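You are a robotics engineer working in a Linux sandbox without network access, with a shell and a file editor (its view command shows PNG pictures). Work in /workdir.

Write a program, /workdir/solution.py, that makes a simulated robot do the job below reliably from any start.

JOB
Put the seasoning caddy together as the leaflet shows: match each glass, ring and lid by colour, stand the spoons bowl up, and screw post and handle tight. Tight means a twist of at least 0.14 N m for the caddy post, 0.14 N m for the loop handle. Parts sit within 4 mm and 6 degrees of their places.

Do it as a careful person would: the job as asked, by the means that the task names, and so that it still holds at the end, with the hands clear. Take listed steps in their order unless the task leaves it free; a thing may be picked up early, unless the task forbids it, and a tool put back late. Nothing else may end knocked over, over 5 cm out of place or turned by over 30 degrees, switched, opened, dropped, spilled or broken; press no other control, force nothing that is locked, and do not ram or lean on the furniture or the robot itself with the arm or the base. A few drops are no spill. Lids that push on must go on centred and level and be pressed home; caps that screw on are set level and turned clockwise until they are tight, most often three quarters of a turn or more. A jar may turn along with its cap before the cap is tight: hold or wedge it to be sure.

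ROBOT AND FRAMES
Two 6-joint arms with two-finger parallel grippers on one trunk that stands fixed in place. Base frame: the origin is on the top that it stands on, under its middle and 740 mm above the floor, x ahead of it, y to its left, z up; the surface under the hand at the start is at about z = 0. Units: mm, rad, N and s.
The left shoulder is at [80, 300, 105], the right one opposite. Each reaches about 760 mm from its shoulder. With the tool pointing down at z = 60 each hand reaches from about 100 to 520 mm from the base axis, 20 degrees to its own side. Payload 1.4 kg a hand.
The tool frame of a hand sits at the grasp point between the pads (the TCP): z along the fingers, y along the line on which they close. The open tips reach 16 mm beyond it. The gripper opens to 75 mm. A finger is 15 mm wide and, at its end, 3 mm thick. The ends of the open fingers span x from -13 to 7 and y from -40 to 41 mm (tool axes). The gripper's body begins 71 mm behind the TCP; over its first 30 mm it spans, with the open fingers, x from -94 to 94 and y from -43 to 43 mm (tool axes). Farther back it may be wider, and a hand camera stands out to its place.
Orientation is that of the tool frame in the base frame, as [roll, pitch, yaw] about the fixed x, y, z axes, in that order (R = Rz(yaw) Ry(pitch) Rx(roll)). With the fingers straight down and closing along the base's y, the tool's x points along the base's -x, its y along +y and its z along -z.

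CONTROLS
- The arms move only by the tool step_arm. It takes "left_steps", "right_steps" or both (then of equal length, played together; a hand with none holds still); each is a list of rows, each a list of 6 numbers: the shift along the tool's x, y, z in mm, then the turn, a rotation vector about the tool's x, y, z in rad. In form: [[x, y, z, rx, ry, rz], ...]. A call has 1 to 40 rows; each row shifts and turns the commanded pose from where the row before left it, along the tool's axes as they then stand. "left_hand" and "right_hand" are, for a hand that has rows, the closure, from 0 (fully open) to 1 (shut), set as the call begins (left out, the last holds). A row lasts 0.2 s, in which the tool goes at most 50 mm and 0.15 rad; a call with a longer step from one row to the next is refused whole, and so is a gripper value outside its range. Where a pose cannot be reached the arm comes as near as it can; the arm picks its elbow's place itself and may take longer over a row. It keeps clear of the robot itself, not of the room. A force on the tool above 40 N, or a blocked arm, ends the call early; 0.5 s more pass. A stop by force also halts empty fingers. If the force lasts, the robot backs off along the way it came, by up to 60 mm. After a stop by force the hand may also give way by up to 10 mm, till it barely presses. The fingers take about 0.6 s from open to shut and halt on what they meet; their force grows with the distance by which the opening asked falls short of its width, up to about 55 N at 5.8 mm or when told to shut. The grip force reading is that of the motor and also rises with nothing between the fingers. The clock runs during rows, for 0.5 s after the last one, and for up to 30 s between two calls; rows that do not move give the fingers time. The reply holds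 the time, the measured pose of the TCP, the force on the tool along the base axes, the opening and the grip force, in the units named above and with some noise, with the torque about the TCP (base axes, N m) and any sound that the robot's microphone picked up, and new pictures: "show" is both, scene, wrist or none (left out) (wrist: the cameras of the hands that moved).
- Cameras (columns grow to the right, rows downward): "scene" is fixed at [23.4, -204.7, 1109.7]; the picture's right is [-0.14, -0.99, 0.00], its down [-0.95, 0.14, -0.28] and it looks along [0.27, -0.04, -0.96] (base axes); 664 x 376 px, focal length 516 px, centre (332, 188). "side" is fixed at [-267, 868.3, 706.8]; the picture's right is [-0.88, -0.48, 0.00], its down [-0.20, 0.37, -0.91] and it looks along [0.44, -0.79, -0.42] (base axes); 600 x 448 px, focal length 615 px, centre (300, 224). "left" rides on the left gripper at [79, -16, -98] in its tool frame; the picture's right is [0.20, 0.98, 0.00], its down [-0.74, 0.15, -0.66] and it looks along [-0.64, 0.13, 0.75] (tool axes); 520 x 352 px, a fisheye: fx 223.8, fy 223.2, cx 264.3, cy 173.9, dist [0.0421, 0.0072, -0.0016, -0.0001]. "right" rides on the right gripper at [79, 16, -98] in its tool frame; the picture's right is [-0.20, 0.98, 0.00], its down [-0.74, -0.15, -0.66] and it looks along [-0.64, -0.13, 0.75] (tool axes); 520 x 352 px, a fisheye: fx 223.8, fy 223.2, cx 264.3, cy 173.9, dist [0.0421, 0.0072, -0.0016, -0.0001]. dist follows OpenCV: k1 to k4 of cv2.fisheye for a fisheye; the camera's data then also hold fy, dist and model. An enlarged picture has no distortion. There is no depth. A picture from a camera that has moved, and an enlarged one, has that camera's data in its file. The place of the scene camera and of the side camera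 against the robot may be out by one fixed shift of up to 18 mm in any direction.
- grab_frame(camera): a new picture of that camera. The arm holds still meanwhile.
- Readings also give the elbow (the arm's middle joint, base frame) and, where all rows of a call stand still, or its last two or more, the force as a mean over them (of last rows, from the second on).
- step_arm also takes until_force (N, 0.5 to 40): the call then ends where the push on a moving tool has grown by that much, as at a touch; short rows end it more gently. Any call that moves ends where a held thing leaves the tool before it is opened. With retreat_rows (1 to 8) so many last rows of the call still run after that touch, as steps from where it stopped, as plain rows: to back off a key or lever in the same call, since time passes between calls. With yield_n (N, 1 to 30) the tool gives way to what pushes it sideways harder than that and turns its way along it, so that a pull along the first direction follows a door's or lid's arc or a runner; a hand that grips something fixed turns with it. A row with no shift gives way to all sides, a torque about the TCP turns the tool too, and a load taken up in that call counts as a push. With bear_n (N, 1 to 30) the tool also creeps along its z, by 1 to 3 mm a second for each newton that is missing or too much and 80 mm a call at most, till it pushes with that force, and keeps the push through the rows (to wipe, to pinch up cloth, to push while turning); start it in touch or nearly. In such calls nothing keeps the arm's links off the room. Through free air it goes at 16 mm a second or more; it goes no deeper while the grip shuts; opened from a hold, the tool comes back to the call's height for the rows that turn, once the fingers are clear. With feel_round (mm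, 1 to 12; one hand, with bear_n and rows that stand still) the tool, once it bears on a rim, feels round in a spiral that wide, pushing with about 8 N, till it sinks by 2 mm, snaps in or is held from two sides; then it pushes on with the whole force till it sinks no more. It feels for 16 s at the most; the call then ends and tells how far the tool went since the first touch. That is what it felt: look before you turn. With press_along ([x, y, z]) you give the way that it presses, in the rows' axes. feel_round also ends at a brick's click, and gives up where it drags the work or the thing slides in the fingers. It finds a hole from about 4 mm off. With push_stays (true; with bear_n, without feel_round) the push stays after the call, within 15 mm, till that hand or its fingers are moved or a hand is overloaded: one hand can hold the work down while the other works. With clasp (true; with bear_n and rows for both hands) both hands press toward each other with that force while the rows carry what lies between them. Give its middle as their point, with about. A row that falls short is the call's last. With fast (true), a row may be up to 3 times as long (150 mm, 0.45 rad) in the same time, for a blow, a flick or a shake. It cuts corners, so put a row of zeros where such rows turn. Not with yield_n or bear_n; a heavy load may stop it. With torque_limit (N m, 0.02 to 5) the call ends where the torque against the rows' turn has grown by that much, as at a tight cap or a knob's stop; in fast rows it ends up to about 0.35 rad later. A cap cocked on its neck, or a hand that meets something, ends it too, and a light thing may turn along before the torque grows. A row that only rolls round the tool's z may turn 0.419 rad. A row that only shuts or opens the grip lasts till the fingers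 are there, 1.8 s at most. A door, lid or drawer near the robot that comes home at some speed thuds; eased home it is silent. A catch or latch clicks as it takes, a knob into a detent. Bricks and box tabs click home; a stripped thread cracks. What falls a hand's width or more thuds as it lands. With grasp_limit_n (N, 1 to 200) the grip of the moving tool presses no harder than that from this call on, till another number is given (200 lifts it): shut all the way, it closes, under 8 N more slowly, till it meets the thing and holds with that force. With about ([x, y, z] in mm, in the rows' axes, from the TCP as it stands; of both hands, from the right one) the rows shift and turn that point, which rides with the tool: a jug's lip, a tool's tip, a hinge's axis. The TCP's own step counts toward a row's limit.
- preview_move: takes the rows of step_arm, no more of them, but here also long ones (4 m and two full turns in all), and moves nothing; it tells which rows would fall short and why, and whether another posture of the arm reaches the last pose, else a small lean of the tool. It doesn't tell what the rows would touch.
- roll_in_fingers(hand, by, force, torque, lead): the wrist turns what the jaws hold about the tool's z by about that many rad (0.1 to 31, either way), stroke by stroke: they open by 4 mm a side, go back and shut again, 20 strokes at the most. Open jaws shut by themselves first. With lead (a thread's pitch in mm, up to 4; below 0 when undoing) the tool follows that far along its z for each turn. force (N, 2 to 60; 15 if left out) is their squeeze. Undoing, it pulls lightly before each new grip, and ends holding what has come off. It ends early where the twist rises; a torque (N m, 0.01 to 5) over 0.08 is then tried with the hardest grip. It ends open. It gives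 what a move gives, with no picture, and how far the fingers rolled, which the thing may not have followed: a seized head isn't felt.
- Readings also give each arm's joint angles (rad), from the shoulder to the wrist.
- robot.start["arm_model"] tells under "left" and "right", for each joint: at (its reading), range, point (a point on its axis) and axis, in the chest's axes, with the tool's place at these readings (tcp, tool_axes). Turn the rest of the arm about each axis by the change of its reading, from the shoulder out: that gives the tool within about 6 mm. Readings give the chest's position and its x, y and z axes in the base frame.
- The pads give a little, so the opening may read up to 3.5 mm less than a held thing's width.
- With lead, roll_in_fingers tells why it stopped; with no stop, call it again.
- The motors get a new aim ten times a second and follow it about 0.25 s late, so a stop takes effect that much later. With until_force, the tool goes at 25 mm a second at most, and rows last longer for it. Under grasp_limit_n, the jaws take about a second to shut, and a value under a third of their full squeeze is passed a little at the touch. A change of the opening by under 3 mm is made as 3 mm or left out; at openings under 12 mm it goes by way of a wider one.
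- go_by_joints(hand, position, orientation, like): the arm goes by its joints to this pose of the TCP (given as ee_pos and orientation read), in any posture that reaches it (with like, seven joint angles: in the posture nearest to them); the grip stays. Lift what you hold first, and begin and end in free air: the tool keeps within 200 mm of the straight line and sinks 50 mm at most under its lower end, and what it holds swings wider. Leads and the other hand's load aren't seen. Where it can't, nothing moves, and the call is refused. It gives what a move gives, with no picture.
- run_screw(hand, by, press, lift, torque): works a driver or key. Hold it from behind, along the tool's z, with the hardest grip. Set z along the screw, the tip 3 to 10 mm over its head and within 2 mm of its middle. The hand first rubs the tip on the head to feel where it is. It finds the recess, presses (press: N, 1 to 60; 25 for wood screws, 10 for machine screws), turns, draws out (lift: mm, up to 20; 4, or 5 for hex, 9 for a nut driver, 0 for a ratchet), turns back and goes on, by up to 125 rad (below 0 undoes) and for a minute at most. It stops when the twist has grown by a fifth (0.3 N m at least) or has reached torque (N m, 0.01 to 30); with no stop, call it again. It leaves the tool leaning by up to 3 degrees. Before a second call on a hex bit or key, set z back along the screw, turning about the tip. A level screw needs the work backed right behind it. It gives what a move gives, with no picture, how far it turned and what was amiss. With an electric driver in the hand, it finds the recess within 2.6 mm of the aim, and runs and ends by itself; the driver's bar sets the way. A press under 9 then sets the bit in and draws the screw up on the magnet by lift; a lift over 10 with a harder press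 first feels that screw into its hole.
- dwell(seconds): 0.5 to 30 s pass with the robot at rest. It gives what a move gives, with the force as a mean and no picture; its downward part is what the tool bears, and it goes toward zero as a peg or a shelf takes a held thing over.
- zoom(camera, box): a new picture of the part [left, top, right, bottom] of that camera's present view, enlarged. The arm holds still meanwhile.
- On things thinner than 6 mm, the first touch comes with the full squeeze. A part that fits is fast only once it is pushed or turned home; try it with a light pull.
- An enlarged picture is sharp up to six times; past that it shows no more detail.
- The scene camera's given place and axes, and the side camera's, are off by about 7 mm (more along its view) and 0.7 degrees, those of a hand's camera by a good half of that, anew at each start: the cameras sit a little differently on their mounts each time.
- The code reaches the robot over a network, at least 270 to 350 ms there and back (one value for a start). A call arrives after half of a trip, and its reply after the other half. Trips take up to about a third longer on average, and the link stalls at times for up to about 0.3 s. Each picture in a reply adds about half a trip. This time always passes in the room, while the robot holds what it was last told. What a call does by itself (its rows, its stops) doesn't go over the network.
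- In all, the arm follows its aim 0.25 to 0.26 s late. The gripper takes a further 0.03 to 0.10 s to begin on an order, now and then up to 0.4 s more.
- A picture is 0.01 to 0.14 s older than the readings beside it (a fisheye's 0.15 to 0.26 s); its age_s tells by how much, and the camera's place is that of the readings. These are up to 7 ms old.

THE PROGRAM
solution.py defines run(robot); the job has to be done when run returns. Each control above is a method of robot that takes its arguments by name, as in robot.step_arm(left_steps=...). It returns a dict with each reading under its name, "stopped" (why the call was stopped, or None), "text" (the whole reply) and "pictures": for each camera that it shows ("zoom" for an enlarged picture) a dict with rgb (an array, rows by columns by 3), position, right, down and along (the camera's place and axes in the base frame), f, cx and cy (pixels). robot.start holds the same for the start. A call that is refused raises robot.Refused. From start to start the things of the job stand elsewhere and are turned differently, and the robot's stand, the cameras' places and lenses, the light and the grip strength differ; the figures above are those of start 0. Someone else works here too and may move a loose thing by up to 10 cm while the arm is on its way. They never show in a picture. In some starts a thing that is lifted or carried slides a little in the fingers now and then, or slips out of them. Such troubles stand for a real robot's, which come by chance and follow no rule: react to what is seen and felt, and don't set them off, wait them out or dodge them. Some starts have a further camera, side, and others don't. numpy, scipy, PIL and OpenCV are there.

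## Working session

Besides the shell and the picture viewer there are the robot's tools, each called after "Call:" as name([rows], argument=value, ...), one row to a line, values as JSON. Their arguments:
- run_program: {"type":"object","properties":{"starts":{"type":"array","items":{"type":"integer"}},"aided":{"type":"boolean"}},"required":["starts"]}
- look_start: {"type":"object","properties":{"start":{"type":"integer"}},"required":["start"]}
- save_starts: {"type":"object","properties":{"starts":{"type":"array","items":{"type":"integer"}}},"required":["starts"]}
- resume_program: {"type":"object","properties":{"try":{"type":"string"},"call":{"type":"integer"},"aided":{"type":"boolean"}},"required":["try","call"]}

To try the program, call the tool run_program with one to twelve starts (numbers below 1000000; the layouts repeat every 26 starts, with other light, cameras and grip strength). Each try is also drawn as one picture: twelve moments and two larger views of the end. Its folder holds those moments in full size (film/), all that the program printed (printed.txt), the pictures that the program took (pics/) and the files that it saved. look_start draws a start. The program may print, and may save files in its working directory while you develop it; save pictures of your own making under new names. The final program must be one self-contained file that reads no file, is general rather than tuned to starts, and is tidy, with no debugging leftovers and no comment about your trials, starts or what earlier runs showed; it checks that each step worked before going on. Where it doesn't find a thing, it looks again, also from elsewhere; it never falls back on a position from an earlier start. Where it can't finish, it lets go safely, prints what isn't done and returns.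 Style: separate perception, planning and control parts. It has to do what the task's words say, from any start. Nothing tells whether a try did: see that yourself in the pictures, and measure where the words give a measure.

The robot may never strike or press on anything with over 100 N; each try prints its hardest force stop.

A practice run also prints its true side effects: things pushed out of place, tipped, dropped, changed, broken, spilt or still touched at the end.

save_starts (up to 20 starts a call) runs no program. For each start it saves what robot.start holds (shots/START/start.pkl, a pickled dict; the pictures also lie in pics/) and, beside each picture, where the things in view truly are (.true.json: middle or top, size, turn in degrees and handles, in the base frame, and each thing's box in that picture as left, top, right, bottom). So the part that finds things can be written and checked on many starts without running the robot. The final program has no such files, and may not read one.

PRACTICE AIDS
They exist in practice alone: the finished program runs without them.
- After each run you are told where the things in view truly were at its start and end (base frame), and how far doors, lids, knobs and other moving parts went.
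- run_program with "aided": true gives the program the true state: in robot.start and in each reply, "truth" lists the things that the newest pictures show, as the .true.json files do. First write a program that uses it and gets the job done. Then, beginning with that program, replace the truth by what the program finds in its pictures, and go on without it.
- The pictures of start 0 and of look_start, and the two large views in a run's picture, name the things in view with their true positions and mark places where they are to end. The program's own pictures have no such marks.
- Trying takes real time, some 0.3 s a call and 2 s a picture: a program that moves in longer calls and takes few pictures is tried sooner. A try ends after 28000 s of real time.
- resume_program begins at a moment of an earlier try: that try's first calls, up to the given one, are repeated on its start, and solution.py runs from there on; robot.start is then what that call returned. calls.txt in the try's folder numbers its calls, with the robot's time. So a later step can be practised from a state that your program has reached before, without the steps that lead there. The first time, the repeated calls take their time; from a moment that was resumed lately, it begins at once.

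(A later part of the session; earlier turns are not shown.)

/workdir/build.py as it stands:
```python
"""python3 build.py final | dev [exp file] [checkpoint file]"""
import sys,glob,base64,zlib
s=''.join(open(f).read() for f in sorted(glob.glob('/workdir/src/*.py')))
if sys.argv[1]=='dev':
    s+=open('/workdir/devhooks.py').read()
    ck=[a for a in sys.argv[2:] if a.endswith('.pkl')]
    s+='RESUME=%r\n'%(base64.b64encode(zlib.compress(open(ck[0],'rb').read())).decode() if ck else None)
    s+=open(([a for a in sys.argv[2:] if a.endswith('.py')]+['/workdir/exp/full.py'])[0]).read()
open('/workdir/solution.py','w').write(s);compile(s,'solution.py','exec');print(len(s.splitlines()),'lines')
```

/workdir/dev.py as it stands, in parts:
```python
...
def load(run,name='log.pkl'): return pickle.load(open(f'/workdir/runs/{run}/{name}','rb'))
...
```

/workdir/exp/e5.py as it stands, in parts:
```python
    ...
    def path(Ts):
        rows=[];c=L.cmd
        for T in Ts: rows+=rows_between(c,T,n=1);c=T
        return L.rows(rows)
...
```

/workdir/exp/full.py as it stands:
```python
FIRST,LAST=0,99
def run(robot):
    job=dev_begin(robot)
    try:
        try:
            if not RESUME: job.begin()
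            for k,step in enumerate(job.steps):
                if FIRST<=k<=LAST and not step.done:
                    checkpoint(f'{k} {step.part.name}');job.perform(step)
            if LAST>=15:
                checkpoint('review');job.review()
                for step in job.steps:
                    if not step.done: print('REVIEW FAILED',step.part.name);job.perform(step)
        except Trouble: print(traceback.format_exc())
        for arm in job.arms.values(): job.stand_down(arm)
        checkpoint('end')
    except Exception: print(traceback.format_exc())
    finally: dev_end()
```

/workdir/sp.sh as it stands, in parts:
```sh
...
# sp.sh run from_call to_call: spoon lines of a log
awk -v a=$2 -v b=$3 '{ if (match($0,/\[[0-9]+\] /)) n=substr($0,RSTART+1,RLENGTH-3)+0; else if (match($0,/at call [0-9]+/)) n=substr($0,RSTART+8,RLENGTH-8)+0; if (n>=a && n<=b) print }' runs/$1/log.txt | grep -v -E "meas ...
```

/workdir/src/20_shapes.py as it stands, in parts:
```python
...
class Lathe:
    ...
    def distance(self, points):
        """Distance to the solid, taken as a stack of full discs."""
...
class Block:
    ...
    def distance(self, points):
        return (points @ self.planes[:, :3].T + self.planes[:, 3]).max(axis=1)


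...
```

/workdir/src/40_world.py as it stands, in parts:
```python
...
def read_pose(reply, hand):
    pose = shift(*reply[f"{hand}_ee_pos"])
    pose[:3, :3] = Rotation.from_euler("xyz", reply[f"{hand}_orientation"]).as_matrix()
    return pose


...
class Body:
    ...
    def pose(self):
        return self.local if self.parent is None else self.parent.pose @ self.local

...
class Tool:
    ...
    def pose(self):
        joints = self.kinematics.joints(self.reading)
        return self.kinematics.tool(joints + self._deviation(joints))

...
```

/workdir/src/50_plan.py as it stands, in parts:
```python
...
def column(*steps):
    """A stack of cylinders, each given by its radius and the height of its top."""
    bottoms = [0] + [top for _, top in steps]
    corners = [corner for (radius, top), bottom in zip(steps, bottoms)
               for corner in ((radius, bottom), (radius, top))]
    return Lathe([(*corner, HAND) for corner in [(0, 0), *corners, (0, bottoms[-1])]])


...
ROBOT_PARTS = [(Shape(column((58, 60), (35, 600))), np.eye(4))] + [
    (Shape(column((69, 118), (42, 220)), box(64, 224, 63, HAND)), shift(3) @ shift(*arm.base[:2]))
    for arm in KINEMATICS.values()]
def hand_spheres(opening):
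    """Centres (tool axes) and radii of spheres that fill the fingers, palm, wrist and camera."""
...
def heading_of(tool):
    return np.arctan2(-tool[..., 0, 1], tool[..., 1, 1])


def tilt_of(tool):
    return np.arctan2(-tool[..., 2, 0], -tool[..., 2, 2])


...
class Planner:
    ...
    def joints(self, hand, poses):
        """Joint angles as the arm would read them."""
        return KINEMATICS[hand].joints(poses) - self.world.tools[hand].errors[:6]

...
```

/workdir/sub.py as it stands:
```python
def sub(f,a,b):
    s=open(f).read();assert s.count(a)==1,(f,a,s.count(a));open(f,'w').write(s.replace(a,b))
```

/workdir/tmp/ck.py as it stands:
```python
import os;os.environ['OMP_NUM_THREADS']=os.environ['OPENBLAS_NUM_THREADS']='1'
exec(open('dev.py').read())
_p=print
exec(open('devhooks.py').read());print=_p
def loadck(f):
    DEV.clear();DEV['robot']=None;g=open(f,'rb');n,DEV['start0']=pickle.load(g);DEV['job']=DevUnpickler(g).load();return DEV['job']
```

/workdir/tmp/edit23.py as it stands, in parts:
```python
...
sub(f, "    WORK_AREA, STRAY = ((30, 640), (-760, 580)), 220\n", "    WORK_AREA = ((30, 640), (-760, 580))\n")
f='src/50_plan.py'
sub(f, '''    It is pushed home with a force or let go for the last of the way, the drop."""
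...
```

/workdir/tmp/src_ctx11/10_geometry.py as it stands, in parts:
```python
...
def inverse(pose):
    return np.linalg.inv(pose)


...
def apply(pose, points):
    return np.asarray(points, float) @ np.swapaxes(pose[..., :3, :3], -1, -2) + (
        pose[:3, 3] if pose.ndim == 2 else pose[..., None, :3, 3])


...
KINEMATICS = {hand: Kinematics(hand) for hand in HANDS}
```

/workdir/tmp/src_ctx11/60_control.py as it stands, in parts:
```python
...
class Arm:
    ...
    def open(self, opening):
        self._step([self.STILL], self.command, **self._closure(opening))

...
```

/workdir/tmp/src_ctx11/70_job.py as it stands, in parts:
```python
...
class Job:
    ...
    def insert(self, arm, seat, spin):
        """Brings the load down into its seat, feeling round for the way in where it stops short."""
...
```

```bash
cd /workdir; cat /tmp/bash_jobs.1000/783dd66d74cd/stdout | tail -n +6 | cut -c1-200; grep -n -E "^\[?(42[0-5]|44[12]|45[2-5])\b" runs/032_start60/trace.txt | cut -c1-260 | head -14; head -c 600 runs/032_start60/trace.txt
```

```text
420:420 step_arm clock 1089.0 dt 3.0 real 2.5 cpu 0.4 right rows 15 {} pos [ 145.9 -329.1   56.4] lag [-52.57  18.15 -52.57] F [0.3, -0.1, 0.6] M [0.0, -0.02, -0.04] open 40.6
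421:421 step_arm clock 1090.1 dt 1.1 real 1.0 cpu 0.0 right rows 3 {} pos [ 145.1 -328.7   56.2] lag [-0.8  0.4 -0.2] F [-0.1, -0.1, -0.2] M [0.01, 0.0, -0.01] open 40.6
422:422 step_arm clock 1091.2 dt 1.1 real 1.0 cpu 0.0 right rows 1 {} pos [ 145.  -328.7   56.2] lag [-0.1  0.   0. ] F [-0.1, 0.1, -0.7] M [0.02, 0.03, 0.02] open 40.6
423:423 zoom clock 1091.2 dt 0.0 real 1.4 cpu 0.0 right
424:424 step_arm clock 1093.2 dt 2.0 real 1.7 cpu 0.3 right rows 5 {'until_force': 12} pos [ 145.  -328.7   56.2] lag [ 2.38 -0.38  0.43] F [0.5, -1.0, -0.3] M [0.02, 0.01, -0.02] open 40.6
425:425 step_arm clock 1094.3 dt 1.1 real 1.2 cpu 0.0 right rows 5 {'until_force': 12} pos [ 144.9 -328.7   56.2] lag [-0.1  0.   0. ] F [0.5, -0.6, -0.2] M [-0.01, 0.01, 0.03] open 40.6
441:441 step_arm clock 1121.3 dt 2.0 real 1.6 cpu 0.3 right rows 5 {'until_force': 12} pos [ 144.  -329.1   55.7] lag [ 1.53 -0.89  0.09] F [0.8, -0.4, 0.8] M [0.01, -0.03, 0.03] open 41.0
442:442 step_arm clock 1122.4 dt 1.1 real 0.9 cpu 0.0 right rows 5 {'until_force': 12} pos [ 143.9 -329.1   55.7] lag [-0.1  0.   0. ] F [0.4, 0.3, 0.1] M [0.0, -0.01, 0.03] open 41.0
452:452 step_arm clock 1143.1 dt 2.9 real 2.3 cpu 0.3 right rows 15 {} pos [ 151.8 -327.9   64.1] lag [-46.78  10.04 -45.11] F [0.3, 0.4, 0.6] M [-0.01, 0.0, -0.01] open 41.0
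453:453 step_arm clock 1144.1 dt 1.0 real 1.0 cpu 0.0 right rows 10 {} pos [ 151.8 -327.9   64.1] lag [0. 0. 0.] F [-0.1, -0.1, -0.7] M [-0.01, 0.01, -0.03] open 41.0
454:454 step_arm clock 1145.2 dt 1.1 real 0.9 cpu 0.0 right rows 2 {} pos [ 151.8 -327.9   64.1] lag [0. 0. 0.] F [0.0, -0.1, -0.3] M [0.02, 0.04, 0.0] open 41.0
455:455 step_arm clock 1146.2 dt 1.0 real 0.9 cpu 0.0 right rows 2 {} pos [ 151.7 -327.9   64.1] lag [-0.1  0.   0. ] F [-0.4, 0.0, 0.9] M [0.01, -0.01, -0.05] open 41.0
1 step_arm clock 6.8 dt 6.8 real 5.6 cpu 0.0 left rows 30 {} pos [ 61.4 602.5 230.3] lag [-332.7  306.9  114.7] F [-0.2, 1.2, 0.7] M [-0.01, 0.01, 0.05] open 74.9
2 zoom clock 6.8 dt 0.0 real 3.5 cpu 0.0 left
3 step_arm clock 14.4 dt 7.6 real 6.2 cpu 0.3 right rows 30 {} pos [  61.5 -601.9  229.3] lag [-335.5 -305.9  108.5] F [0.3, -0.6, 0.5] M [-0.01, -0.01, -0.04] open 74.9
4 zoom clock 14.4 dt 0.0 real 3.7 cpu 0.0 right
5 grab_frame clock 14.4 dt 0.0 real 1.5 cpu 0.1 scene
6 zoom clock 14.4 dt 0.0 real 1.3 cpu 0.0 scene
7 zoom clock 14.4 dt 0.0 real 1.4 cpu 0.0 scene
8 step_arm clock 32.4 d
```

```bash
cd /workdir && grep -n "steps.pkl" devhooks.py | head -3; grep -n -B3 -A6 "STEPS" devhooks.py | cut -c1-220 | head -30; grep -l "meet the robot" runs/0[23]*/log.txt | tr '\n' ' '; cat /tmp/bash_jobs.1000/783dd66d74cd/stdout | tail -n +6 | cut -c1-200
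```

```text
18:                with open('steps.pkl','ab') as g: pickle.dump(dict(n=s.n,hand=h,kw=kw,before=a.command,payload=a.tool.payload,bearing=a.bearing,reply={k:v for k,v in r.items() if k not in('pictures','truth')}),g)
runs/029_start35/log.txt runs/032_start55/log.txt runs/032_start60/log.txt 
```

```bash
cd /workdir && cat > tmp/t29.py <<'EOF'
exec(open('/workdir/tmp/ck.py').read())
def steps(run):
    g=open(f'runs/{run}/steps.pkl','rb')
    while True:
        try: yield pickle.load(g)
        except EOFError: return
def own(hand, pose, opening):
    k=KINEMATICS[hand]; c,r=hand_spheres(opening); r=np.r_[r,[42]*5]
    links=k.links(k.joints(pose)); elbow,wrist,kn=(links[i][:3,3] for i in (2,3,4))
    arm=[wrist+s*(elbow-wrist) for s in (0,.2,.4)]+[(kn+wrist)/2,kn+45*links[3][:3,0]]
    P=np.vstack([apply(links[-1],c),arm])
    d=np.array([sh.distance(apply(inverse(p),P))-r for sh,p in ROBOT_PARTS])
    j,i=np.unravel_index(d.argmin(),d.shape)
    return d.min(),j,(c[i].round() if i<len(c) else ('arm',i-len(c))),r[i].round(),(P[i]-ROBOT_PARTS[j][1][:3,3]).round(),np.degrees(k.joints(pose)).round()
for run in ('029_start35','032_start55','032_start60'):
    if not os.path.exists(f'runs/{run}/steps.pkl'): continue
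    for s in steps(run):
        r=s['reply']
        if 'meet the robot' in r['text']:
            h=s['hand']; pose=read_pose(r,h)
            _p(run,s['n'],h,pose[:3,3].round(),np.degrees([heading_of(pose),tilt_of(pose)]).round(),round(r[h+'_opening']),*[np.round(x,1) if isinstance(x,float) else x for x in own(h,pose,r[h+'_opening'])])
EOF
python3 tmp/t29.py | cut -c1-200;  cat /tmp/bash_jobs.1000/783dd66d74cd/stdout | tail -n +6 | cut -c1-200
```

```text
029_start35 70 left [122. 196.  59.] [-73. -28.] 44 -0.3 1 [  4. -25.  -1.] 3.0 [  35. -109.   61.] [ 66.   6. 126.  76.  93.  -6.]
032_start55 463 right [ 178. -263.   49.] [80. 20.] 41 3.4 2 [ -2.  36. -62.] 9.0 [ 78.  24. 109.] [ 10. -36. 145.  65.  71. -68.]
032_start60 420 right [ 146. -329.   56.] [-20. -31.] 41 6.4 2 [  85.  -16. -105.] 21.0 [ 59. -36. 190.] [-19.   3. 131.  76.  90.   1.]
032_start60 421 right [ 145. -329.   56.] [-20. -31.] 41 5.8 2 [  85.  -16. -105.] 21.0 [ 59. -36. 190.] [-19.   3. 131.  76.  90.   1.]
032_start60 424 right [ 145. -329.   56.] [-20. -31.] 41 5.7 2 [  85.  -16. -105.] 21.0 [ 59. -36. 190.] [-19.   3. 131.  76.  90.   1.]
032_start60 425 right [ 145. -329.   56.] [-20. -31.] 41 5.6 2 [  85.  -16. -105.] 21.0 [ 59. -36. 190.] [-19.   3. 132.  76.  90.   1.]
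032_start60 435 right [ 144. -329.   56.] [-20. -31.] 41 5.3 2 [  85.  -16. -105.] 21.0 [ 58. -35. 190.] [-19.   3. 132.  76.  90.   1.]
032_start60 437 right [ 144. -329.   56.] [-20. -31.] 41 5.4 2 [  85.  -16. -105.] 21.0 [ 58. -35. 190.] [-19.   3. 132.  76.  90.   1.]
032_start60 438 right [ 144. -329.   56.] [-20. -31.] 41 5.4 2 [  85.  -16. -105.] 21.0 [ 58. -35. 190.] [-19.   3. 132.  76.  90.   1.]
032_start60 441 right [ 144. -329.   56.] [-20. -31.] 41 5.2 2 [  85.  -16. -105.] 21.0 [ 58. -35. 190.] [-19.   3. 132.  76.  90.   1.]
032_start60 442 right [ 144. -329.   56.] [-20. -31.] 41 5.2 2 [  85.  -16. -105.] 21.0 [ 58. -35. 190.] [-19.   3. 132.  76.  90.   1.]
032_start60 452 right [ 152. -328.   64.] [-10. -30.] 41 7.9 2 [  85.   16. -105.] 21.0 [ 71.  -7. 197.] [-13.   2. 129.  78.  92.  -2.]
032_start60 453 right [ 152. -328.   64.] [-10. -30.] 41 7.9 2 [  85.   16. -105.] 21.0 [ 71.  -7. 197.] [-13.   2. 129.  78.  92.  -2.]
032_start60 454 right [ 152. -328.   64.] [-10. -30.] 41 7.9 2 [  85.   16. -105.] 21.0 [ 71.  -7. 197.] [-13.   2. 129.  78.  92.  -2.]
032_start60 455 right [ 152. -328.   64.] [-10. -30.] 41 7.8 2 [  85.   16. -105.] 21.0 [ 70.  -7. 197.] [-13.   2. 129.  78.  92.  -2.]
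```

```bash
cd /workdir; ps aux | grep mock | head -3 | cut -c1-150; cat tmp/mock.py | cut -c1-200 | tail -32
```

```text
agent    13368  0.0  0.0   4320  2612 ?        S    21:37   0:00 grep mock
    def shut(arm,part,grip,sq): arm.close(sq);r.open[arm.hand]=grip.width-1;arm._step([arm.STILL],arm.command)
    job.shut=shut
    for a in job.arms.values():
        a.press=lambda pose,f,a=a:a.follow([pose],25.,until_force=f)
        a.STIFFNESS=1e9;a.FRICTION_BAND=a.FRICTION_BAND*0
    w.identify=lambda h,t:look(h,t)[0]
    job.begin();line=[];ok=True
    for step in job.steps:
        r.step=step;r.worst=99;n=len(LOG);t0=time.time();p=step.part
        if 'n' in mode and p.parent is None and rng.random()<.5: nudge(job,p,rng)
        if 'f' in mode and p.lying:
            old=p.pose
            for _ in range(200):
                c=old[:2,3]+rng.uniform(0,.8)*(w.foot.pose[:2,3]-old[:2,3])+rng.normal(size=2)*30
                q=shift(*c)@turn('z',rng.uniform(0,6.3))@p.slanted(p.lying)
                if gaps(apply(q,p.shape.points)[None],0.,job.planner.obstacles(p)+ROBOT_PARTS)[0]>10: w.put(p,None,q,spread(.1),ON_TABLE);p.sure=False;break
        try: job.perform(step)
        except Exception as e: LOG.append(traceback.format_exc() if not isinstance(e,Trouble) else 'FAIL '+str(e));ok=False
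        pk=' '.join(f'{t.hand[0]}{t.tilt/DEG:.0f}'+(f'/{t.grip.point[2]:.0f}w{t.grip.width:.0f}c{t.cost:.0f}' if p.lying and 'f' in mode else '') for t in step.tried);sw=[l[6:] for l in LOG[n:] if l.s
        tr=sorted(set(l for l in LOG[n:] if l.startswith(('Trouble','Traceback'))))
        if 'f' not in mode or p.lying: line.append(f"{''.join(x[0] for x in p.name.split())}:{pk} g{r.worst:.0f}"+(r.note if r.worst<3.5 else '')+(' '+sw[0].replace('  ',' ') if sw and 'v' in mode els
        if not ok:
            for a in job.arms.values():
                if a.load: a.load=None;a.tool.payload=0
            w.put(p,step.seat.base,shift(*step.seat.place),spread(.1),IN_HOLE)
            for h in HANDS: r.pose[h]=job.arms[h].command=w.tools[h].reading=w.tools[h].reading_for(job.planner.parking(h));job.parked.add(h)
    r.step=step;r.worst=99;job.review();[job.stand_down(a) for a in job.arms.values()];line.append('rev g%.0f'%r.worst)
    _print(s,seed,'OK' if ok else 'FAIL','t%.0f'%r.clock,' | '.join(line),flush=True)
    return job
if __name__=='__main__':
    for seed in eval(sys.argv[2]):
        for s in eval(sys.argv[1]): trial(s,seed,sys.argv[3] if len(sys.argv)>3 else '')
```

```bash
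cd /workdir && python3 - <<'EOF'
import sys; sys.path.insert(0,'/workdir')
from sub import sub
sub('src/50_plan.py','column((69, 118), (42, 220))','column((69, 118), (48, 220))')
EOF
(timeout 500 python3 tmp/mock.py "[8,1,2,4,6,7,9,10,11]" "[0]" > tmp/mock1.txt 2>&1; true); cut -c1-330 tmp/mock1.txt; cat /tmp/bash_jobs.1000/783dd66d74cd/stdout | tail -n +6 | cut -c1-400
```

```text
8 0 OK t1059 rf:r25 g9 | p:l35 g18 | yg:l25 g15 | gg:r15 g16 | rg:r35 g15 | wg:r30 g12 | yl:r20 g11 | gl:r15 g12 | rl:r20 g11 | wl:r15 g12 | lh:l45 g25 | s4:r25 g4 | s3:r30 g4 | s2:r25 g4 | s1:r30 g4 | rev g38
1 0 OK t1065 rf:r20 g9 | p:l30 g18 | yg:l25 g14 | gg:r5 g17 | rg:r10 g15 | wg:r25 g10 | yl:r25 g11 | gl:r-10 g12 | rl:r15 g12 | wl:r15 g12 | lh:l40 g26 | s4:r30 g4 | s3:r30 g4 | s2:r25 g4 | s1:r25 g4 | rev g25
2 0 OK t1004 rf:l15 g9 | p:l20 g18 | gg:r25 g11 | rg:r30 g15 | wg:r20 g14 | yg:r45 g5 | gl:r25 g11 | rl:r20 g11 | wl:r20 g11 | yl:l-10 g12 | lh:l25 g25 | s4:r40 g4 | s3:r30 g4 | s2:r25 g5 | s1:r30 g4 | rev g40
4 0 OK t1034 rf:r25 g9 | p:l35 g18 | yg:l25 g15 | gg:r15 g16 | rg:r30 g14 | wg:r30 g12 | yl:r30 g11 | gl:r15 g12 | rl:r20 g11 | wl:r15 g12 | lh:l45 g25 | s4:r25 g5 | s3:r30 g4 | s2:r30 g5 | s1:r25 g5 | rev g35
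6 0 OK t1040 rf:l20 g9 | p:l20 g18 | gg:r20 g14 | rg:r30 g14 | yg:l20 g13 | wg:r30 g11 | gl:r25 g11 | rl:r20 g11 | yl:l15 g12 | wl:r15 g12 | lh:l30 g25 | s4:r30 g4 | s3:r30 g4 | s2:r30 g5 | s1:r30 g4 | rev g40
7 0 OK t1032 rf:l20 g9 | p:l20 g18 | gg:l30 g16 | rg:r35 g15 | wg:r20 g15 | yg:l30 g12 | gl:l40 g10 | rl:r25 g11 | wl:r20 g11 | yl:l15 g12 | lh:l30 g25 | s4:r35 g4 | s3:r35 g4 | s2:r30 g5 | s1:r25 g5 | rev g40
9 0 OK t1054 rf:l35 g9 | p:l35 g18 | yg:l25 g14 | gg:r15 g16 | rg:r35 g13 | wg:r30 g12 | yl:r20 g11 | gl:r15 g12 | rl:r20 g11 | wl:r15 g12 | lh:l40 g25 | s4:r30 g4 | s3:r30 g4 | s2:r25 g4 | s1:r25 g4 | rev g37
10 0 OK t1020 rf:l15 g9 | p:l15 g19 | gg:l15 g15 | rg:r30 g15 | wg:r20 g14 | yg:l30 g12 | gl:l25 g11 | rl:r20 g11 | wl:r20 g11 | yl:l15 g12 | lh:l25 g25 | s4:r30 g4 | s3:r30 g4 | s2:r30 g5 | s1:r30 g4 | rev g40
11 0 OK t1007 rf:l15 g9 | p:l20 g18 | gg:r20 g14 | rg:r25 g14 | wg:r20 g14 | yg:l25 g10 | gl:r25 g11 | rl:r20 g11 | wl:r15 g12 | yl:l15 g12 | lh:l25 g25 | s4:r30 g4 | s3:r30 g4 | s2:r25 g5 | s1:r30 g4 | rev g33
```

```bash
cd /workdir && cat /tmp/bash_jobs.1000/783dd66d74cd/rc; cat /tmp/bash_jobs.1000/783dd66d74cd/stdout | tail -n +6 | cut -c1-500; cp -r src tmp/src_ctx12; python3 build.py final; python3 -m py_compile solution.py; wc -l solution.py; head -40 solution.py
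```

```text
2600 lines
2600 solution.py
"""Assembles the seasoning caddy: ring frame, post, glasses, lids, loop handle, spoons.

Perception  fits 3-D models of the parts to picture edges and keeps one joint estimate of the
            parts' poses and of the errors of arms and cameras.
Planning    chooses arm, grasp and path by reach and clearance.
Control     moves the soft arms accurately, grips, presses and turns.
Job         goes through the leaflet's steps and checks each of them.

Units are mm, rad, N and N m. Poses are 4 x 4 matrices in the base frame.
"""
import copy
import itertools
import math
from dataclasses import dataclass, field, replace

import cv2
import numpy as np
from scipy.spatial import ConvexHull
from scipy.spatial.transform import Rotation

# ======================================================================================
# Geometry and kinematics
# ======================================================================================

DEG = math.pi / 180
HANDS = ("left", "right")


class Trouble(Exception):
    """A step did not work out; the message says what was seen or felt."""


def norm(vectors):
    return np.linalg.norm(vectors, axis=-1)


def unit(vectors):
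    return vectors / (norm(vectors)[..., None] + 1e-12)


cat: /tmp/bash_jobs.1000/783dd66d74cd/rc: No such file or directory
```

Call:
run_program(starts=[13,14,15,16])

```text
start 13: the program ran to its end; ended at 1633 s after 725 calls; force stops 0; side effects: none; picture: runs/033_start13/film.png
truly, at the start (base frame, mm): caddy foot middle [326.0, 48.0, 40.0], turned -88.0 degrees; chilli flakes glass middle [423.0, -146.0, 38.0], turned -94.0 degrees; red lid middle [436.0, -229.0, 15.0], turned -111.0 degrees; seasoning spoon middle [291.0, -411.0, 63.0], turned -98.0 degrees; sugar glass middle [295.0, -159.0, 38.0], turned -125.0 degrees; white lid middle [344.0, -313.0, 15.0], turned -87.0 degrees; seasoning spoon middle [351.0, -419.0, 63.0], turned -98.0 degrees; fish sauce glass middle [170.0, 121.0, 38.0], turned -95.0 degrees; yellow lid middle [201.0, 265.0, 15.0], turned -100.0 degrees; seasoning spoon middle [410.0, -427.0, 63.0], turned -98.0 degrees; vinegar glass middle [116.0, -75.0, 38.0], turned -66.0 degrees; green lid middle [205.0, -309.0, 15.0], turned -85.0 degrees; seasoning spoon middle [470.0, -435.0, 63.0], turned -98.0 degrees; ring frame middle [382.0, 262.0, 26.0], turned -92.0 degrees; caddy post middle [393.0, 423.0, 44.0], turned -100.0 degrees; loop handle middle [487.0, 407.0, 51.0], turned -100.0 degrees
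truly, at the end (base frame, mm): caddy foot middle [327.0, 47.0, 40.0], turned -86.0 degrees; chilli flakes glass middle [361.0, 82.0, 54.0], turned -74.0 degrees; red lid middle [362.0, 82.0, 100.0], turned -72.0 degrees; seasoning spoon middle [328.0, -17.0, 78.0], turned 72.0 degrees; sugar glass middle [361.0, 16.0, 54.0], turned -45.0 degrees; white lid middle [361.0, 16.0, 100.0], turned -168.0 degrees; seasoning spoon middle [263.0, 47.0, 78.0], turned 90.0 degrees; fish sauce glass middle [295.0, 15.0, 54.0], turned -125.0 degrees; yellow lid middle [295.0, 15.0, 100.0], turned 165.0 degrees; seasoning spoon middle [392.0, 47.0, 78.0], turned 75.0 degrees; vinegar glass middle [294.0, 80.0, 54.0], turned -6.0 degrees; green lid middle [295.0, 81.0, 100.0], turned 35.0 degrees; seasoning spoon middle [327.0, 111.0, 78.0], turned 16.0 degrees; ring frame middle [327.0, 47.0, 42.0], turned -90.0 degrees; caddy post middle [327.0, 47.0, 100.0], turned 180.0 degrees; loop handle middle [327.0, 47.0, 159.0], turned -137.0 degrees
Trouble: the white lid has slipped out of the fingers.
Trouble: the loop handle stops 7 mm short of its place.
The caddy is assembled.

start 14: the program ran to its end; ended at 1625 s after 685 calls; force stops 0; side effects: none; picture: runs/033_start14/film.png
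truly, at the start (base frame, mm): caddy foot middle [378.0, 21.0, 40.0], turned -70.0 degrees; chilli flakes glass middle [437.0, -207.0, 38.0], turned -64.0 degrees; red lid middle [440.0, -290.0, 15.0], turned -90.0 degrees; seasoning spoon middle [307.0, -371.0, 63.0], turned -98.0 degrees; sugar glass middle [343.0, -191.0, 38.0], turned -73.0 degrees; white lid middle [335.0, -288.0, 15.0], turned -87.0 degrees; seasoning spoon middle [366.0, -379.0, 63.0], turned -98.0 degrees; fish sauce glass middle [141.0, 115.0, 38.0], turned -83.0 degrees; yellow lid middle [170.0, 223.0, 15.0], turned -62.0 degrees; seasoning spoon middle [426.0, -387.0, 63.0], turned -98.0 degrees; vinegar glass middle [212.0, -146.0, 38.0], turned -107.0 degrees; green lid middle [149.0, -240.0, 15.0], turned -74.0 degrees; seasoning spoon middle [485.0, -395.0, 63.0], turned -98.0 degrees; ring frame middle [375.0, 253.0, 26.0], turned -93.0 degrees; caddy post middle [217.0, 446.0, 44.0], turned -115.0 degrees; loop handle middle [303.0, 406.0, 51.0], turned -115.0 degrees
truly, at the end (base frame, mm): caddy foot middle [376.0, 23.0, 40.0], turned -68.0 degrees; chilli flakes glass middle [411.0, 54.0, 54.0], turned -96.0 degrees; red lid middle [411.0, 55.0, 100.0], turned -46.0 degrees; seasoning spoon middle [374.0, -41.0, 78.0], turned 43.0 degrees; sugar glass middle [407.0, -10.0, 54.0], turned -3.0 degrees; white lid middle [407.0, -9.0, 100.0], turned -51.0 degrees; seasoning spoon middle [311.0, 24.0, 78.0], turned 87.0 degrees; fish sauce glass middle [341.0, -9.0, 54.0], turned -118.0 degrees; yellow lid middle [341.0, -9.0, 100.0], turned -93.0 degrees; seasoning spoon middle [440.0, 21.0, 78.0], turned 61.0 degrees; vinegar glass middle [345.0, 56.0, 54.0], turned -61.0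 degrees; green lid middle [346.0, 56.0, 100.0], turned -5.0 degrees; seasoning spoon middle [378.0, 86.0, 78.0], turned 8.0 degrees; ring frame middle [376.0, 23.0, 42.0], turned -92.0 degrees; caddy post middle [376.0, 23.0, 100.0], turned 128.0 degrees; loop handle middle [376.0, 23.0, 159.0], turned -128.0 degrees
Trouble: the right arm was stopped: stopped in row 9 (right hand): the held thing left the tool; the commanded pose is now the measured one.
Trouble: the spoon 2 has slipped out of the fingers.
The caddy is assembled.

start 15: the program ran to its end; ended at 1500 s after 670 calls; force stops 0; side effects: none; picture: runs/033_start15/film.png
truly, at the start (base frame, mm): caddy foot middle [296.0, 12.0, 40.0], turned -102.0 degrees; chilli flakes glass middle [478.0, -162.0, 38.0], turned -118.0 degrees; red lid middle [456.0, -269.0, 15.0], turned -72.0 degrees; seasoning spoon middle [203.0, -387.0, 63.0], turned -83.0 degrees; sugar glass middle [347.0, -175.0, 38.0], turned -89.0 degrees; white lid middle [334.0, -265.0, 15.0], turned -87.0 degrees; seasoning spoon middle [262.0, -380.0, 63.0], turned -83.0 degrees; fish sauce glass middle [256.0, 167.0, 38.0], turned -116.0 degrees; yellow lid middle [165.0, 314.0, 15.0], turned -124.0 degrees; seasoning spoon middle [322.0, -373.0, 63.0], turned -83.0 degrees; vinegar glass middle [241.0, -186.0, 38.0], turned -64.0 degrees; green lid middle [165.0, -285.0, 15.0], turned -89.0 degrees; seasoning spoon middle [382.0, -366.0, 63.0], turned -83.0 degrees; ring frame middle [395.0, 233.0, 26.0], turned -95.0 degrees; caddy post middle [295.0, 404.0, 44.0], turned -91.0 degrees; loop handle middle [390.0, 402.0, 51.0], turned -91.0 degrees
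truly, at the end (base frame, mm): caddy foot middle [296.0, 11.0, 40.0], turned -100.0 degrees; chilli flakes glass middle [330.0, 42.0, 54.0], turned -90.0 degrees; red lid middle [330.0, 43.0, 100.0], turned -29.0 degrees; seasoning spoon middle [293.0, -52.0, 78.0], turned 75.0 degrees; sugar glass middle [326.0, -25.0, 54.0], turned 6.0 degrees; white lid middle [326.0, -24.0, 100.0], turned -48.0 degrees; seasoning spoon middle [232.0, 15.0, 78.0], turned 90.0 degrees; fish sauce glass middle [261.0, -21.0, 54.0], turned -100.0 degrees; yellow lid middle [261.0, -20.0, 100.0], turned -15.0 degrees; seasoning spoon middle [360.0, 8.0, 78.0], turned 71.0 degrees; vinegar glass middle [266.0, 47.0, 54.0], turned -34.0 degrees; green lid middle [266.0, 48.0, 100.0], turned -28.0 degrees; seasoning spoon middle [300.0, 75.0, 78.0], turned 18.0 degrees; ring frame middle [296.0, 11.0, 42.0], turned -93.0 degrees; caddy post middle [296.0, 11.0, 100.0], turned 174.0 degrees; loop handle middle [296.0, 11.0, 159.0], turned -142.0 degrees
Trouble: the yellow lid stops 7 mm short of its place.
The caddy is assembled.

start 16: the program ran to its end; ended at 1347 s after 617 calls; force stops 0; side effects: none; picture: runs/033_start16/film.png
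truly, at the start (base frame, mm): caddy foot middle [264.0, -129.0, 40.0], turned -62.0 degrees; chilli flakes glass middle [388.0, -345.0, 38.0], turned -94.0 degrees; red lid middle [388.0, -446.0, 15.0], turned -94.0 degrees; seasoning spoon middle [150.0, -542.0, 63.0], turned -92.0 degrees; sugar glass middle [299.0, -337.0, 38.0], turned -83.0 degrees; white lid middle [305.0, -421.0, 15.0], turned -81.0 degrees; seasoning spoon middle [210.0, -544.0, 63.0], turned -92.0 degrees; fish sauce glass middle [224.0, 60.0, 38.0], turned -83.0 degrees; yellow lid middle [94.0, 141.0, 15.0], turned -70.0 degrees; seasoning spoon middle [270.0, -547.0, 63.0], turned -92.0 degrees; vinegar glass middle [165.0, -361.0, 38.0], turned -102.0 degrees; green lid middle [178.0, -442.0, 15.0], turned -93.0 degrees; seasoning spoon middle [330.0, -549.0, 63.0], turned -92.0 degrees; ring frame middle [347.0, 94.0, 26.0], turned -90.0 degrees; caddy post middle [253.0, 251.0, 44.0], turned -98.0 degrees; loop handle middle [347.0, 238.0, 51.0], turned -98.0 degrees
truly, at the end (base frame, mm): caddy foot middle [266.0, -130.0, 40.0], turned -59.0 degrees; chilli flakes glass middle [301.0, -97.0, 54.0], turned -69.0 degrees; red lid middle [301.0, -96.0, 100.0], turned -29.0 degrees; seasoning spoon middle [202.0, -128.0, 78.0], turned 36.0 degrees; sugar glass middle [297.0, -165.0, 54.0], turned -118.0 degrees; white lid middle [298.0, -164.0, 100.0], turned -22.0 degrees; seasoning spoon middle [263.0, -194.0, 78.0], turned 7.0 degrees; fish sauce glass middle [234.0, -161.0, 54.0], turned -104.0 degrees; yellow lid middle [234.0, -161.0, 100.0], turned -145.0 degrees; seasoning spoon middle [269.0, -66.0, 78.0], turned 34.0 degrees; vinegar glass middle [237.0, -96.0,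 54.0], turned 113.0 degrees; green lid middle [237.0, -96.0, 100.0], turned -33.0 degrees; seasoning spoon middle [330.0, -132.0, 78.0], turned 79.0 degrees; ring frame middle [266.0, -130.0, 42.0], turned -92.0 degrees; caddy post middle [266.0, -130.0, 100.0], turned -124.0 degrees; loop handle middle [266.0, -130.0, 159.0], turned -152.0 degrees
Trouble: the ring frame is not seen where it should be.
The caddy is assembled.
```

```bash
cd /workdir; cat /tmp/bash_jobs.1000/783dd66d74cd/stdout | tail -n +6 | cut -c1-700; ls runs/033_start13/film | head -20 | tr '\n' ' '; grep -i "torque" runs/033_start13/calls.txt | cut -c1-260 | tail -4
```

```text
0 0 OK t1916 p:l5/32w64c9 l-35/32w22c11 g5 | gg:r-40/46w54c8 r20/58w54c4 g14 | rg:r0/46w54c7 l45/46w54c9 r20/58w54c5 g14 | yg:l-40/58w54c12 g15 | wg:r-5/46w54c6 r-35/58w54c13 g11 | yl:r25/8w57c5 r-20/
3 0 OK t1680 p:l-30/32w22c13 g7 | gg:l15/46w54c5 l-35/58w54c12 g16 | rg:r10/46w54c3 r45/58w54c12 g15 | wg:r-35/58w54c12 g16 | yg:l-30/58w54c15 g14 | gl:l35/8w57c6 r45/8w57c8 l20/22w19c6 g11 | rl:r10/8
5 0 OK t1778 p:l15/32w22c5 r35/32w22c12 g10 | yg:l45/58w54c13 g12 | gg:r35/46w54c6 l45/58w54c14 g8 | rg:r0/46w54c7 r-40/46w54c9 r30/58w54c5 g14 | wg:r40/46w54c16 r20/58w54c5 g4 | yl:l45/8w57c12 r15/22
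8 0 OK t1813 p:l45/32w22c11 r30/32w22c4 g8 | yg:l-40/58w54c18 l25/58w54c4 g3(approach foot [ -6 -38  14] h44) | gg:r0/46w54c3 l45/46w54c9 r15/58w54c4 g15 | rg:r10/46w54c3 r45/58w54c13 g14 | wg:r-30/58
12 0 OK t1803 p:l-30/32w22c12 g7 | yg:r15/46w54c3 l-30/58w54c13 g16 | gg:r15/46w54c4 l40/58w54c13 g13 | rg:r5/46w54c5 l40/46w54c11 r20/58w54c5 g13 | wg:r45/46w54c12 r25/58w54c5 g10 | yl:l-25/8w57c9 r1

real	17m35.257s
user	17m1.953s
sys	0m18.826s
00_0s.png 01_53s.png 02_97s.png 03_165s.png 04_279s.png 05_399s.png 06_616s.png 07_769s.png 08_963s.png 09_1187s.png 10_1390s.png 11_1633s.png 
```

View /workdir/runs/033_start13/film.png

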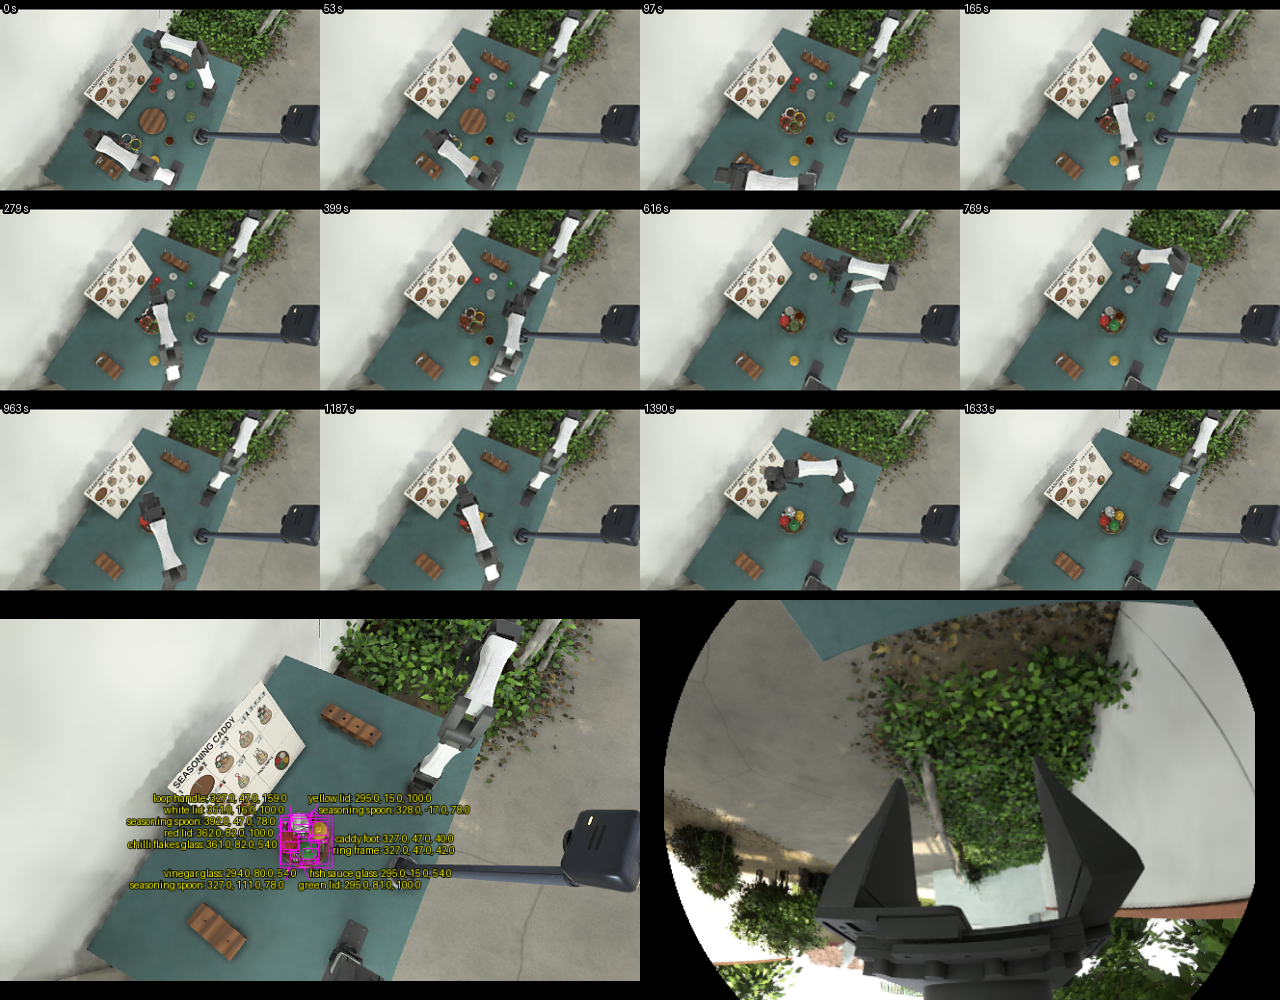

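```bash
cd /workdir && sed -n '60,64p' runs/033_start13/calls.txt | cut -c1-250; ls runs/033_start13 | tr '\n' ' '; grep -c . runs/033_start13/calls.txt; grep -i -E "stop|twist" runs/033_start13/calls.txt | cut -c1-200 | head -8; grep -h -i "TIGHT\|stroke" runs/028_start26/log.txt | cut -c1-170 | tail -8
```

```text
60 131.4 s zoom
61 133.4 s step_arm
62 135.5 s step_arm
63 135.8 s zoom
64 138.8 s step_arm
calls.txt film film.png pics printed.txt solution.py 725
stroke turned 90 False
stroke turned 91 False
stroke turned 90 False
stroke turned 91 False
stroke turned 89 False
stroke turned 91 False
stroke turned 42 True
stroke turned 1 True
```

```bash
cd /workdir && for s in 26 37; do grep -n "torque_limit" runs/028_start$s/trace.txt | sed -E 's/.*:([0-9]+) step_arm.* (left|right) rows ([0-9]+).* M (\[[^]]*\]).*/\1 \2 \4/' | awk '{printf "%s:%s ", $1, $NF}' | tr -d ']'; echo; done; grep -h "asked" runs/028_start26/log.txt | grep -i "torque\|twist" | cut -c1-250 | head -4
```

```text
115:0.06 122:0.03 129:0.07 136:0.06 143:0.04 150:0.04 157:0.02 164:0.17 171:-0.03 177:-0.01 388:0.06 395:0.08 402:0.06 409:0.02 416:0.02 423:0.05 430:0.07 437:0.06 444:0.04 451:0.06 458:0.05 465:0.06 472:0.05 479:-0.01 486:-0.02 493:0.05 500:-0.05 506:-0.12 
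66:0.01 73:0.01 80:0.02 87:-0.03 94:0.05 101:0.06 108:0.05 115:0.03 122:0.04 129:-0.07 135:-0.03 377:0.08 384:0.07 391:0.08 398:0.04 405:0.04 412:0.07 419:0.05 426:0.05 433:0.05 440:0.03 447:0.06 454:0.05 461:0.06 468:0.03 475:0.07 482:0.04 489:-0.07 495:-0.09 
   [171] TEXT stopped in row 3 (right hand): the torque grew by the amount asked; the commanded pose is now the measured one
   [177] TEXT stopped in row 3 (right hand): the torque grew by the amount asked; the commanded pose is now the measured one
   [500] TEXT stopped in row 7 (right hand): the torque grew by the amount asked; the commanded pose is now the measured one
   [506] TEXT stopped in row 3 (right hand): the torque grew by the amount asked; the commanded pose is now the measured one
```

```bash
cd /workdir && awk '{ if (match($0,/\[[0-9]+\] /)) n=substr($0,RSTART+1,RLENGTH-3)+0; if (n>=484 && n<=540) print }' runs/032_start60/log.txt | grep -v "foot\|scene\|ring frame" | sed -E 's/ +/ /g; s/\[ /[/g; s/ \]/]/g; s/measure //; s/ok q/q/; s/ c \[.* a \[[^]]*\]//; s/q ([0-9.]+ ){5,}/q … /' | cut -c1-150 | head -48; grep -c "WIGGLE" runs/028*/log.txt runs/032*/log.txt
```

```text
 [484] search left green lid: q … d [0.5 5.2 4.6] [-0.2 -0.2 -0.] m10 slant 0.0 T[141 -328 15] y-98 t0 err[2.3 -5.3 -0.5]
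pick green lid right [0 0 22] 19 -42 -30 23.6
 [489] right green lid: q 1.00 d [1.2 3.1 0.2] [0. 0. -0.] m1 slant 0.0 T[141 -328 15] y-98 t0 err[3.5 -2.3 -0.5]
 [491] right green lid: q 1.00 d [-0.3 0. -0.] [-0. 0. -0.] m0 slant 0.0 T[141 -328 15] y-98 t0 err[3.5 -2.4 -0.5]
grip error [-0.67 -0.15 -0.8 0. -0.01 0.]
width 17.6 26.7
 [495] right green lid: q 1.00 d [0. -0.1 -0.9] [-0.2 -0.1 0.] m1 slant 0.3 T[140 -327 57] y-98 t0 err[3.4 -2.3 0.5]
 [498] right green glass: hid q 0.00 d [0. -0. 0.] [-0. 0. -0.] m0 slant 0.1 T[332 -93 54] y119 t0 err[10.1 -2.6 -0.1]
 [498] right green lid: q 0.97 d [-0.1 0. -0.4] [-0.1 0.2 0.1] m0 slant 1.4 T[323 -97 126] y92 t1 err[10.8 -3. -0.1]
offset [-8.71 -4.41 26.52] slant 1.4 force [-1.0, -0.6, -1.1]
 [501] right green glass: hid q 0.00 d [-0. -0. 0.] [-0. 0. 0.] m0 slant 0.1 T[332 -93 54] y119 t0 err[10.1 -2.3 -0.1]
 [501] right green lid: q 0.92 d [0. 0. -0.2] [-0.4 -0.5 -0.] m0 slant 0.2 T[335 -91 112] y92 t0 err[10.9 -3.7 0.3]
offset [3.77 0.69 12.91] slant 0.2 force [-0.1, 0.5, -0.4]
 [504] right green glass: hid q 0.00 d [-0. 0. -0.] [-0. 0. 0.] m0 slant 0.1 T[332 -93 54] y119 t0 err[10.1 -2.3 -0.1]
 [504] right green lid: q 1.00 d [0. -0.1 -0.] [0.1 0. -0.] m0 slant 0.2 T[333 -92 113] y92 t1 err[11.3 -3.4 -0.1]
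offset [2.19 -0.06 13.43] slant 0.2 force [0.2, -0.4, -0.5]
 [507] right green glass: hid q 0.00 d [0. 0. -0.] [-0. 0. -0.] m0 slant 0.1 T[332 -93 54] y119 t0 err[10.1 -2.3 -0.1]
 [507] right green lid: q 0.99 d [-0. -0. 0.] [0.1 0. -0.] m0 slant 0.4 T[333 -93 112] y93 t1 err[11.2 -3.3 -0.6]
offset [1.95 -1.04 11.98] slant 0.4 force [-0.1, -0.6, 0.1]
 [509] right green glass: hid q 0.00 d [-0. 0. -0.] [0. -0. -0.] m0 slant 0.1 T[332 -93 54] y119 t0 err[10.2 -2.2 -0.1]
 [509] right green lid: q 0.96 d [0. -0.1 0.] [0.4 0.3 -0.] m0 slant 0.3 T[335 -93 112] y92 t0 err[10.6 -3.4 -0.4]
offset [3.4 -1.12 12.18] slant 0.3 force [0.8, 0.5, 0.2]
 [510] TEXT stopped in row 10 (right hand): the force on the tool changed by as much as was asked; the commanded pose now lies on the row's line, as f
 [511] right green glass: q 0.55 0.44 d [0.1 -0.4 0.2] [0.2 -0.3 0.] m3 slant 0.1 T[332 -93 54] y119 t0 err[10.2 -2.5 -0.1]
 [511] right green lid: q 0.96 d [1. -0.4 0.3] [1.4 1.7 0.] m5 slant 4.8 T[340 -92 106] y92 t5 err[11. -3. 0.4]
offset [9.95 0.22 7.06] slant 4.8 force [0.3, 1.4, 0.3]
WIGGLE 2.5
 [513] TEXT stopped in row 9 (right hand): the force on the tool changed by as much as was asked; the commanded pose now lies on the row's line, as fa
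 [514] right green glass: q 0.51 0.41 d [0.2 -0.3 0.1] [0.2 -0.2 -0.] m2 slant 0.1 T[332 -93 54] y119 t0 err[10.3 -2.6 -0.1]
 [514] right green lid: q 0.96 d [0.1 0.1 -0.1] [0.2 0.4 0.1] m0 slant 3.8 T[341 -93 107] y93 t4 err[11.1 -3.5 -0.2]
offset [10.67 -0.99 7.4] slant 3.8 force [-0.2, 0.2, -0.7]
WIGGLE 4.5
 [516] TEXT stopped in row 10 (right hand): the force on the tool changed by as much as was asked; the commanded pose now lies on the row's line, as f
 [517] right green glass: q 0.53 0.41 d [0.1 -0.2 -0.] [0.2 -0.1 -0.] m1 slant 0.1 T[332 -93 54] y119 t0 err[10.3 -2.6 -0.1]
 [517] right green lid: q 0.87 d [0. -0.1 0.] [0.4 0.4 -0.] m0 slant 3.4 T[341 -94 106] y92 t3 err[11. -3.1 0.6]
offset [10.41 -1.59 7.19] slant 3.4 force [0.5, -0.6, 0.1]
Trouble: the green lid stops 7 mm short of its place.
 [522] right green glass: q 0.93 d [0.1 -0.2 0.1] [0.2 -0.1 -0.] m1 slant 0.2 T[332 -93 54] y119 t0 err[10.2 -2.6 -0.1]
 [522] right green lid: q 0.93 d [-0. 0. -0.2] [-0.2 -0. 0.] m0 slant 2.7 T[339 -92 136] y92 t3 err[10.6 -3.4 -0.4]
offset [7.97 0.29 36.2] slant 2.7 force [1.2, 1.1, -0.1]
 [525] right green glass: hid q 0.00 d [-0. 0. 0.] [0. -0. 0.] m0 slant 0.2 T[332 -93 54] y119 t0 err[10.3 -2.6 -0.1]
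 [525] right green lid: q 0.92 d [0. -0.1 0.1] [0.3 0.2 -0.] m1 slant 0.7 T[336 -92 114] y93 t1 err[10.8 -3.7 -0.3]
offset [4.62 -0.02 14.23] slant 0.7 force [0.7, 0.8, 0.1]
 [528] right green glass: hid q 0.00 d [-0. 0. 0.] [-0. 0. -0.] m0 slant 0.2 T[332 -93 54] y119 t0 err[10.3 -2.6 -0.1]
 [528] right green lid: q 0.98 d [0. -0.1 -0.] [0.1 0.1 -0.] m0 slant 0.2 T[335 -92 112] y92 t0 err[10.3 -3.2 -0.]
offset [3.05 0.5 12.52] slant 0.2 force [-0.2, 0.7, 0.0]
 [531] right green glass: hid q 0.00 d [0. -0. -0.] [0. 0. -0.] m0 slant 0.2 T[332 -93 54] y119 t0 err[10.2 -2.6 -0.1]
 [531] right green lid: q 0.99 d [-0. -0. -0.1] [-0.1 -0.3 -0.1] m0 slant 0.2 T[335 -93 111] y92 t0 err[10.2 -3.4 -0.2]
runs/028_start26/log.txt:1
runs/028_start29/log.txt:0
runs/028_start37/log.txt:0
runs/028_start38/log.txt:1
runs/032_start52/log.txt:2
runs/032_start55/log.txt:2
runs/032_start60/log.txt:2
runs/032_start64/log.txt:1
```

```bash
cd /workdir && cp solution.py tmp/solution_v1.py
```

```text
(no output)
```

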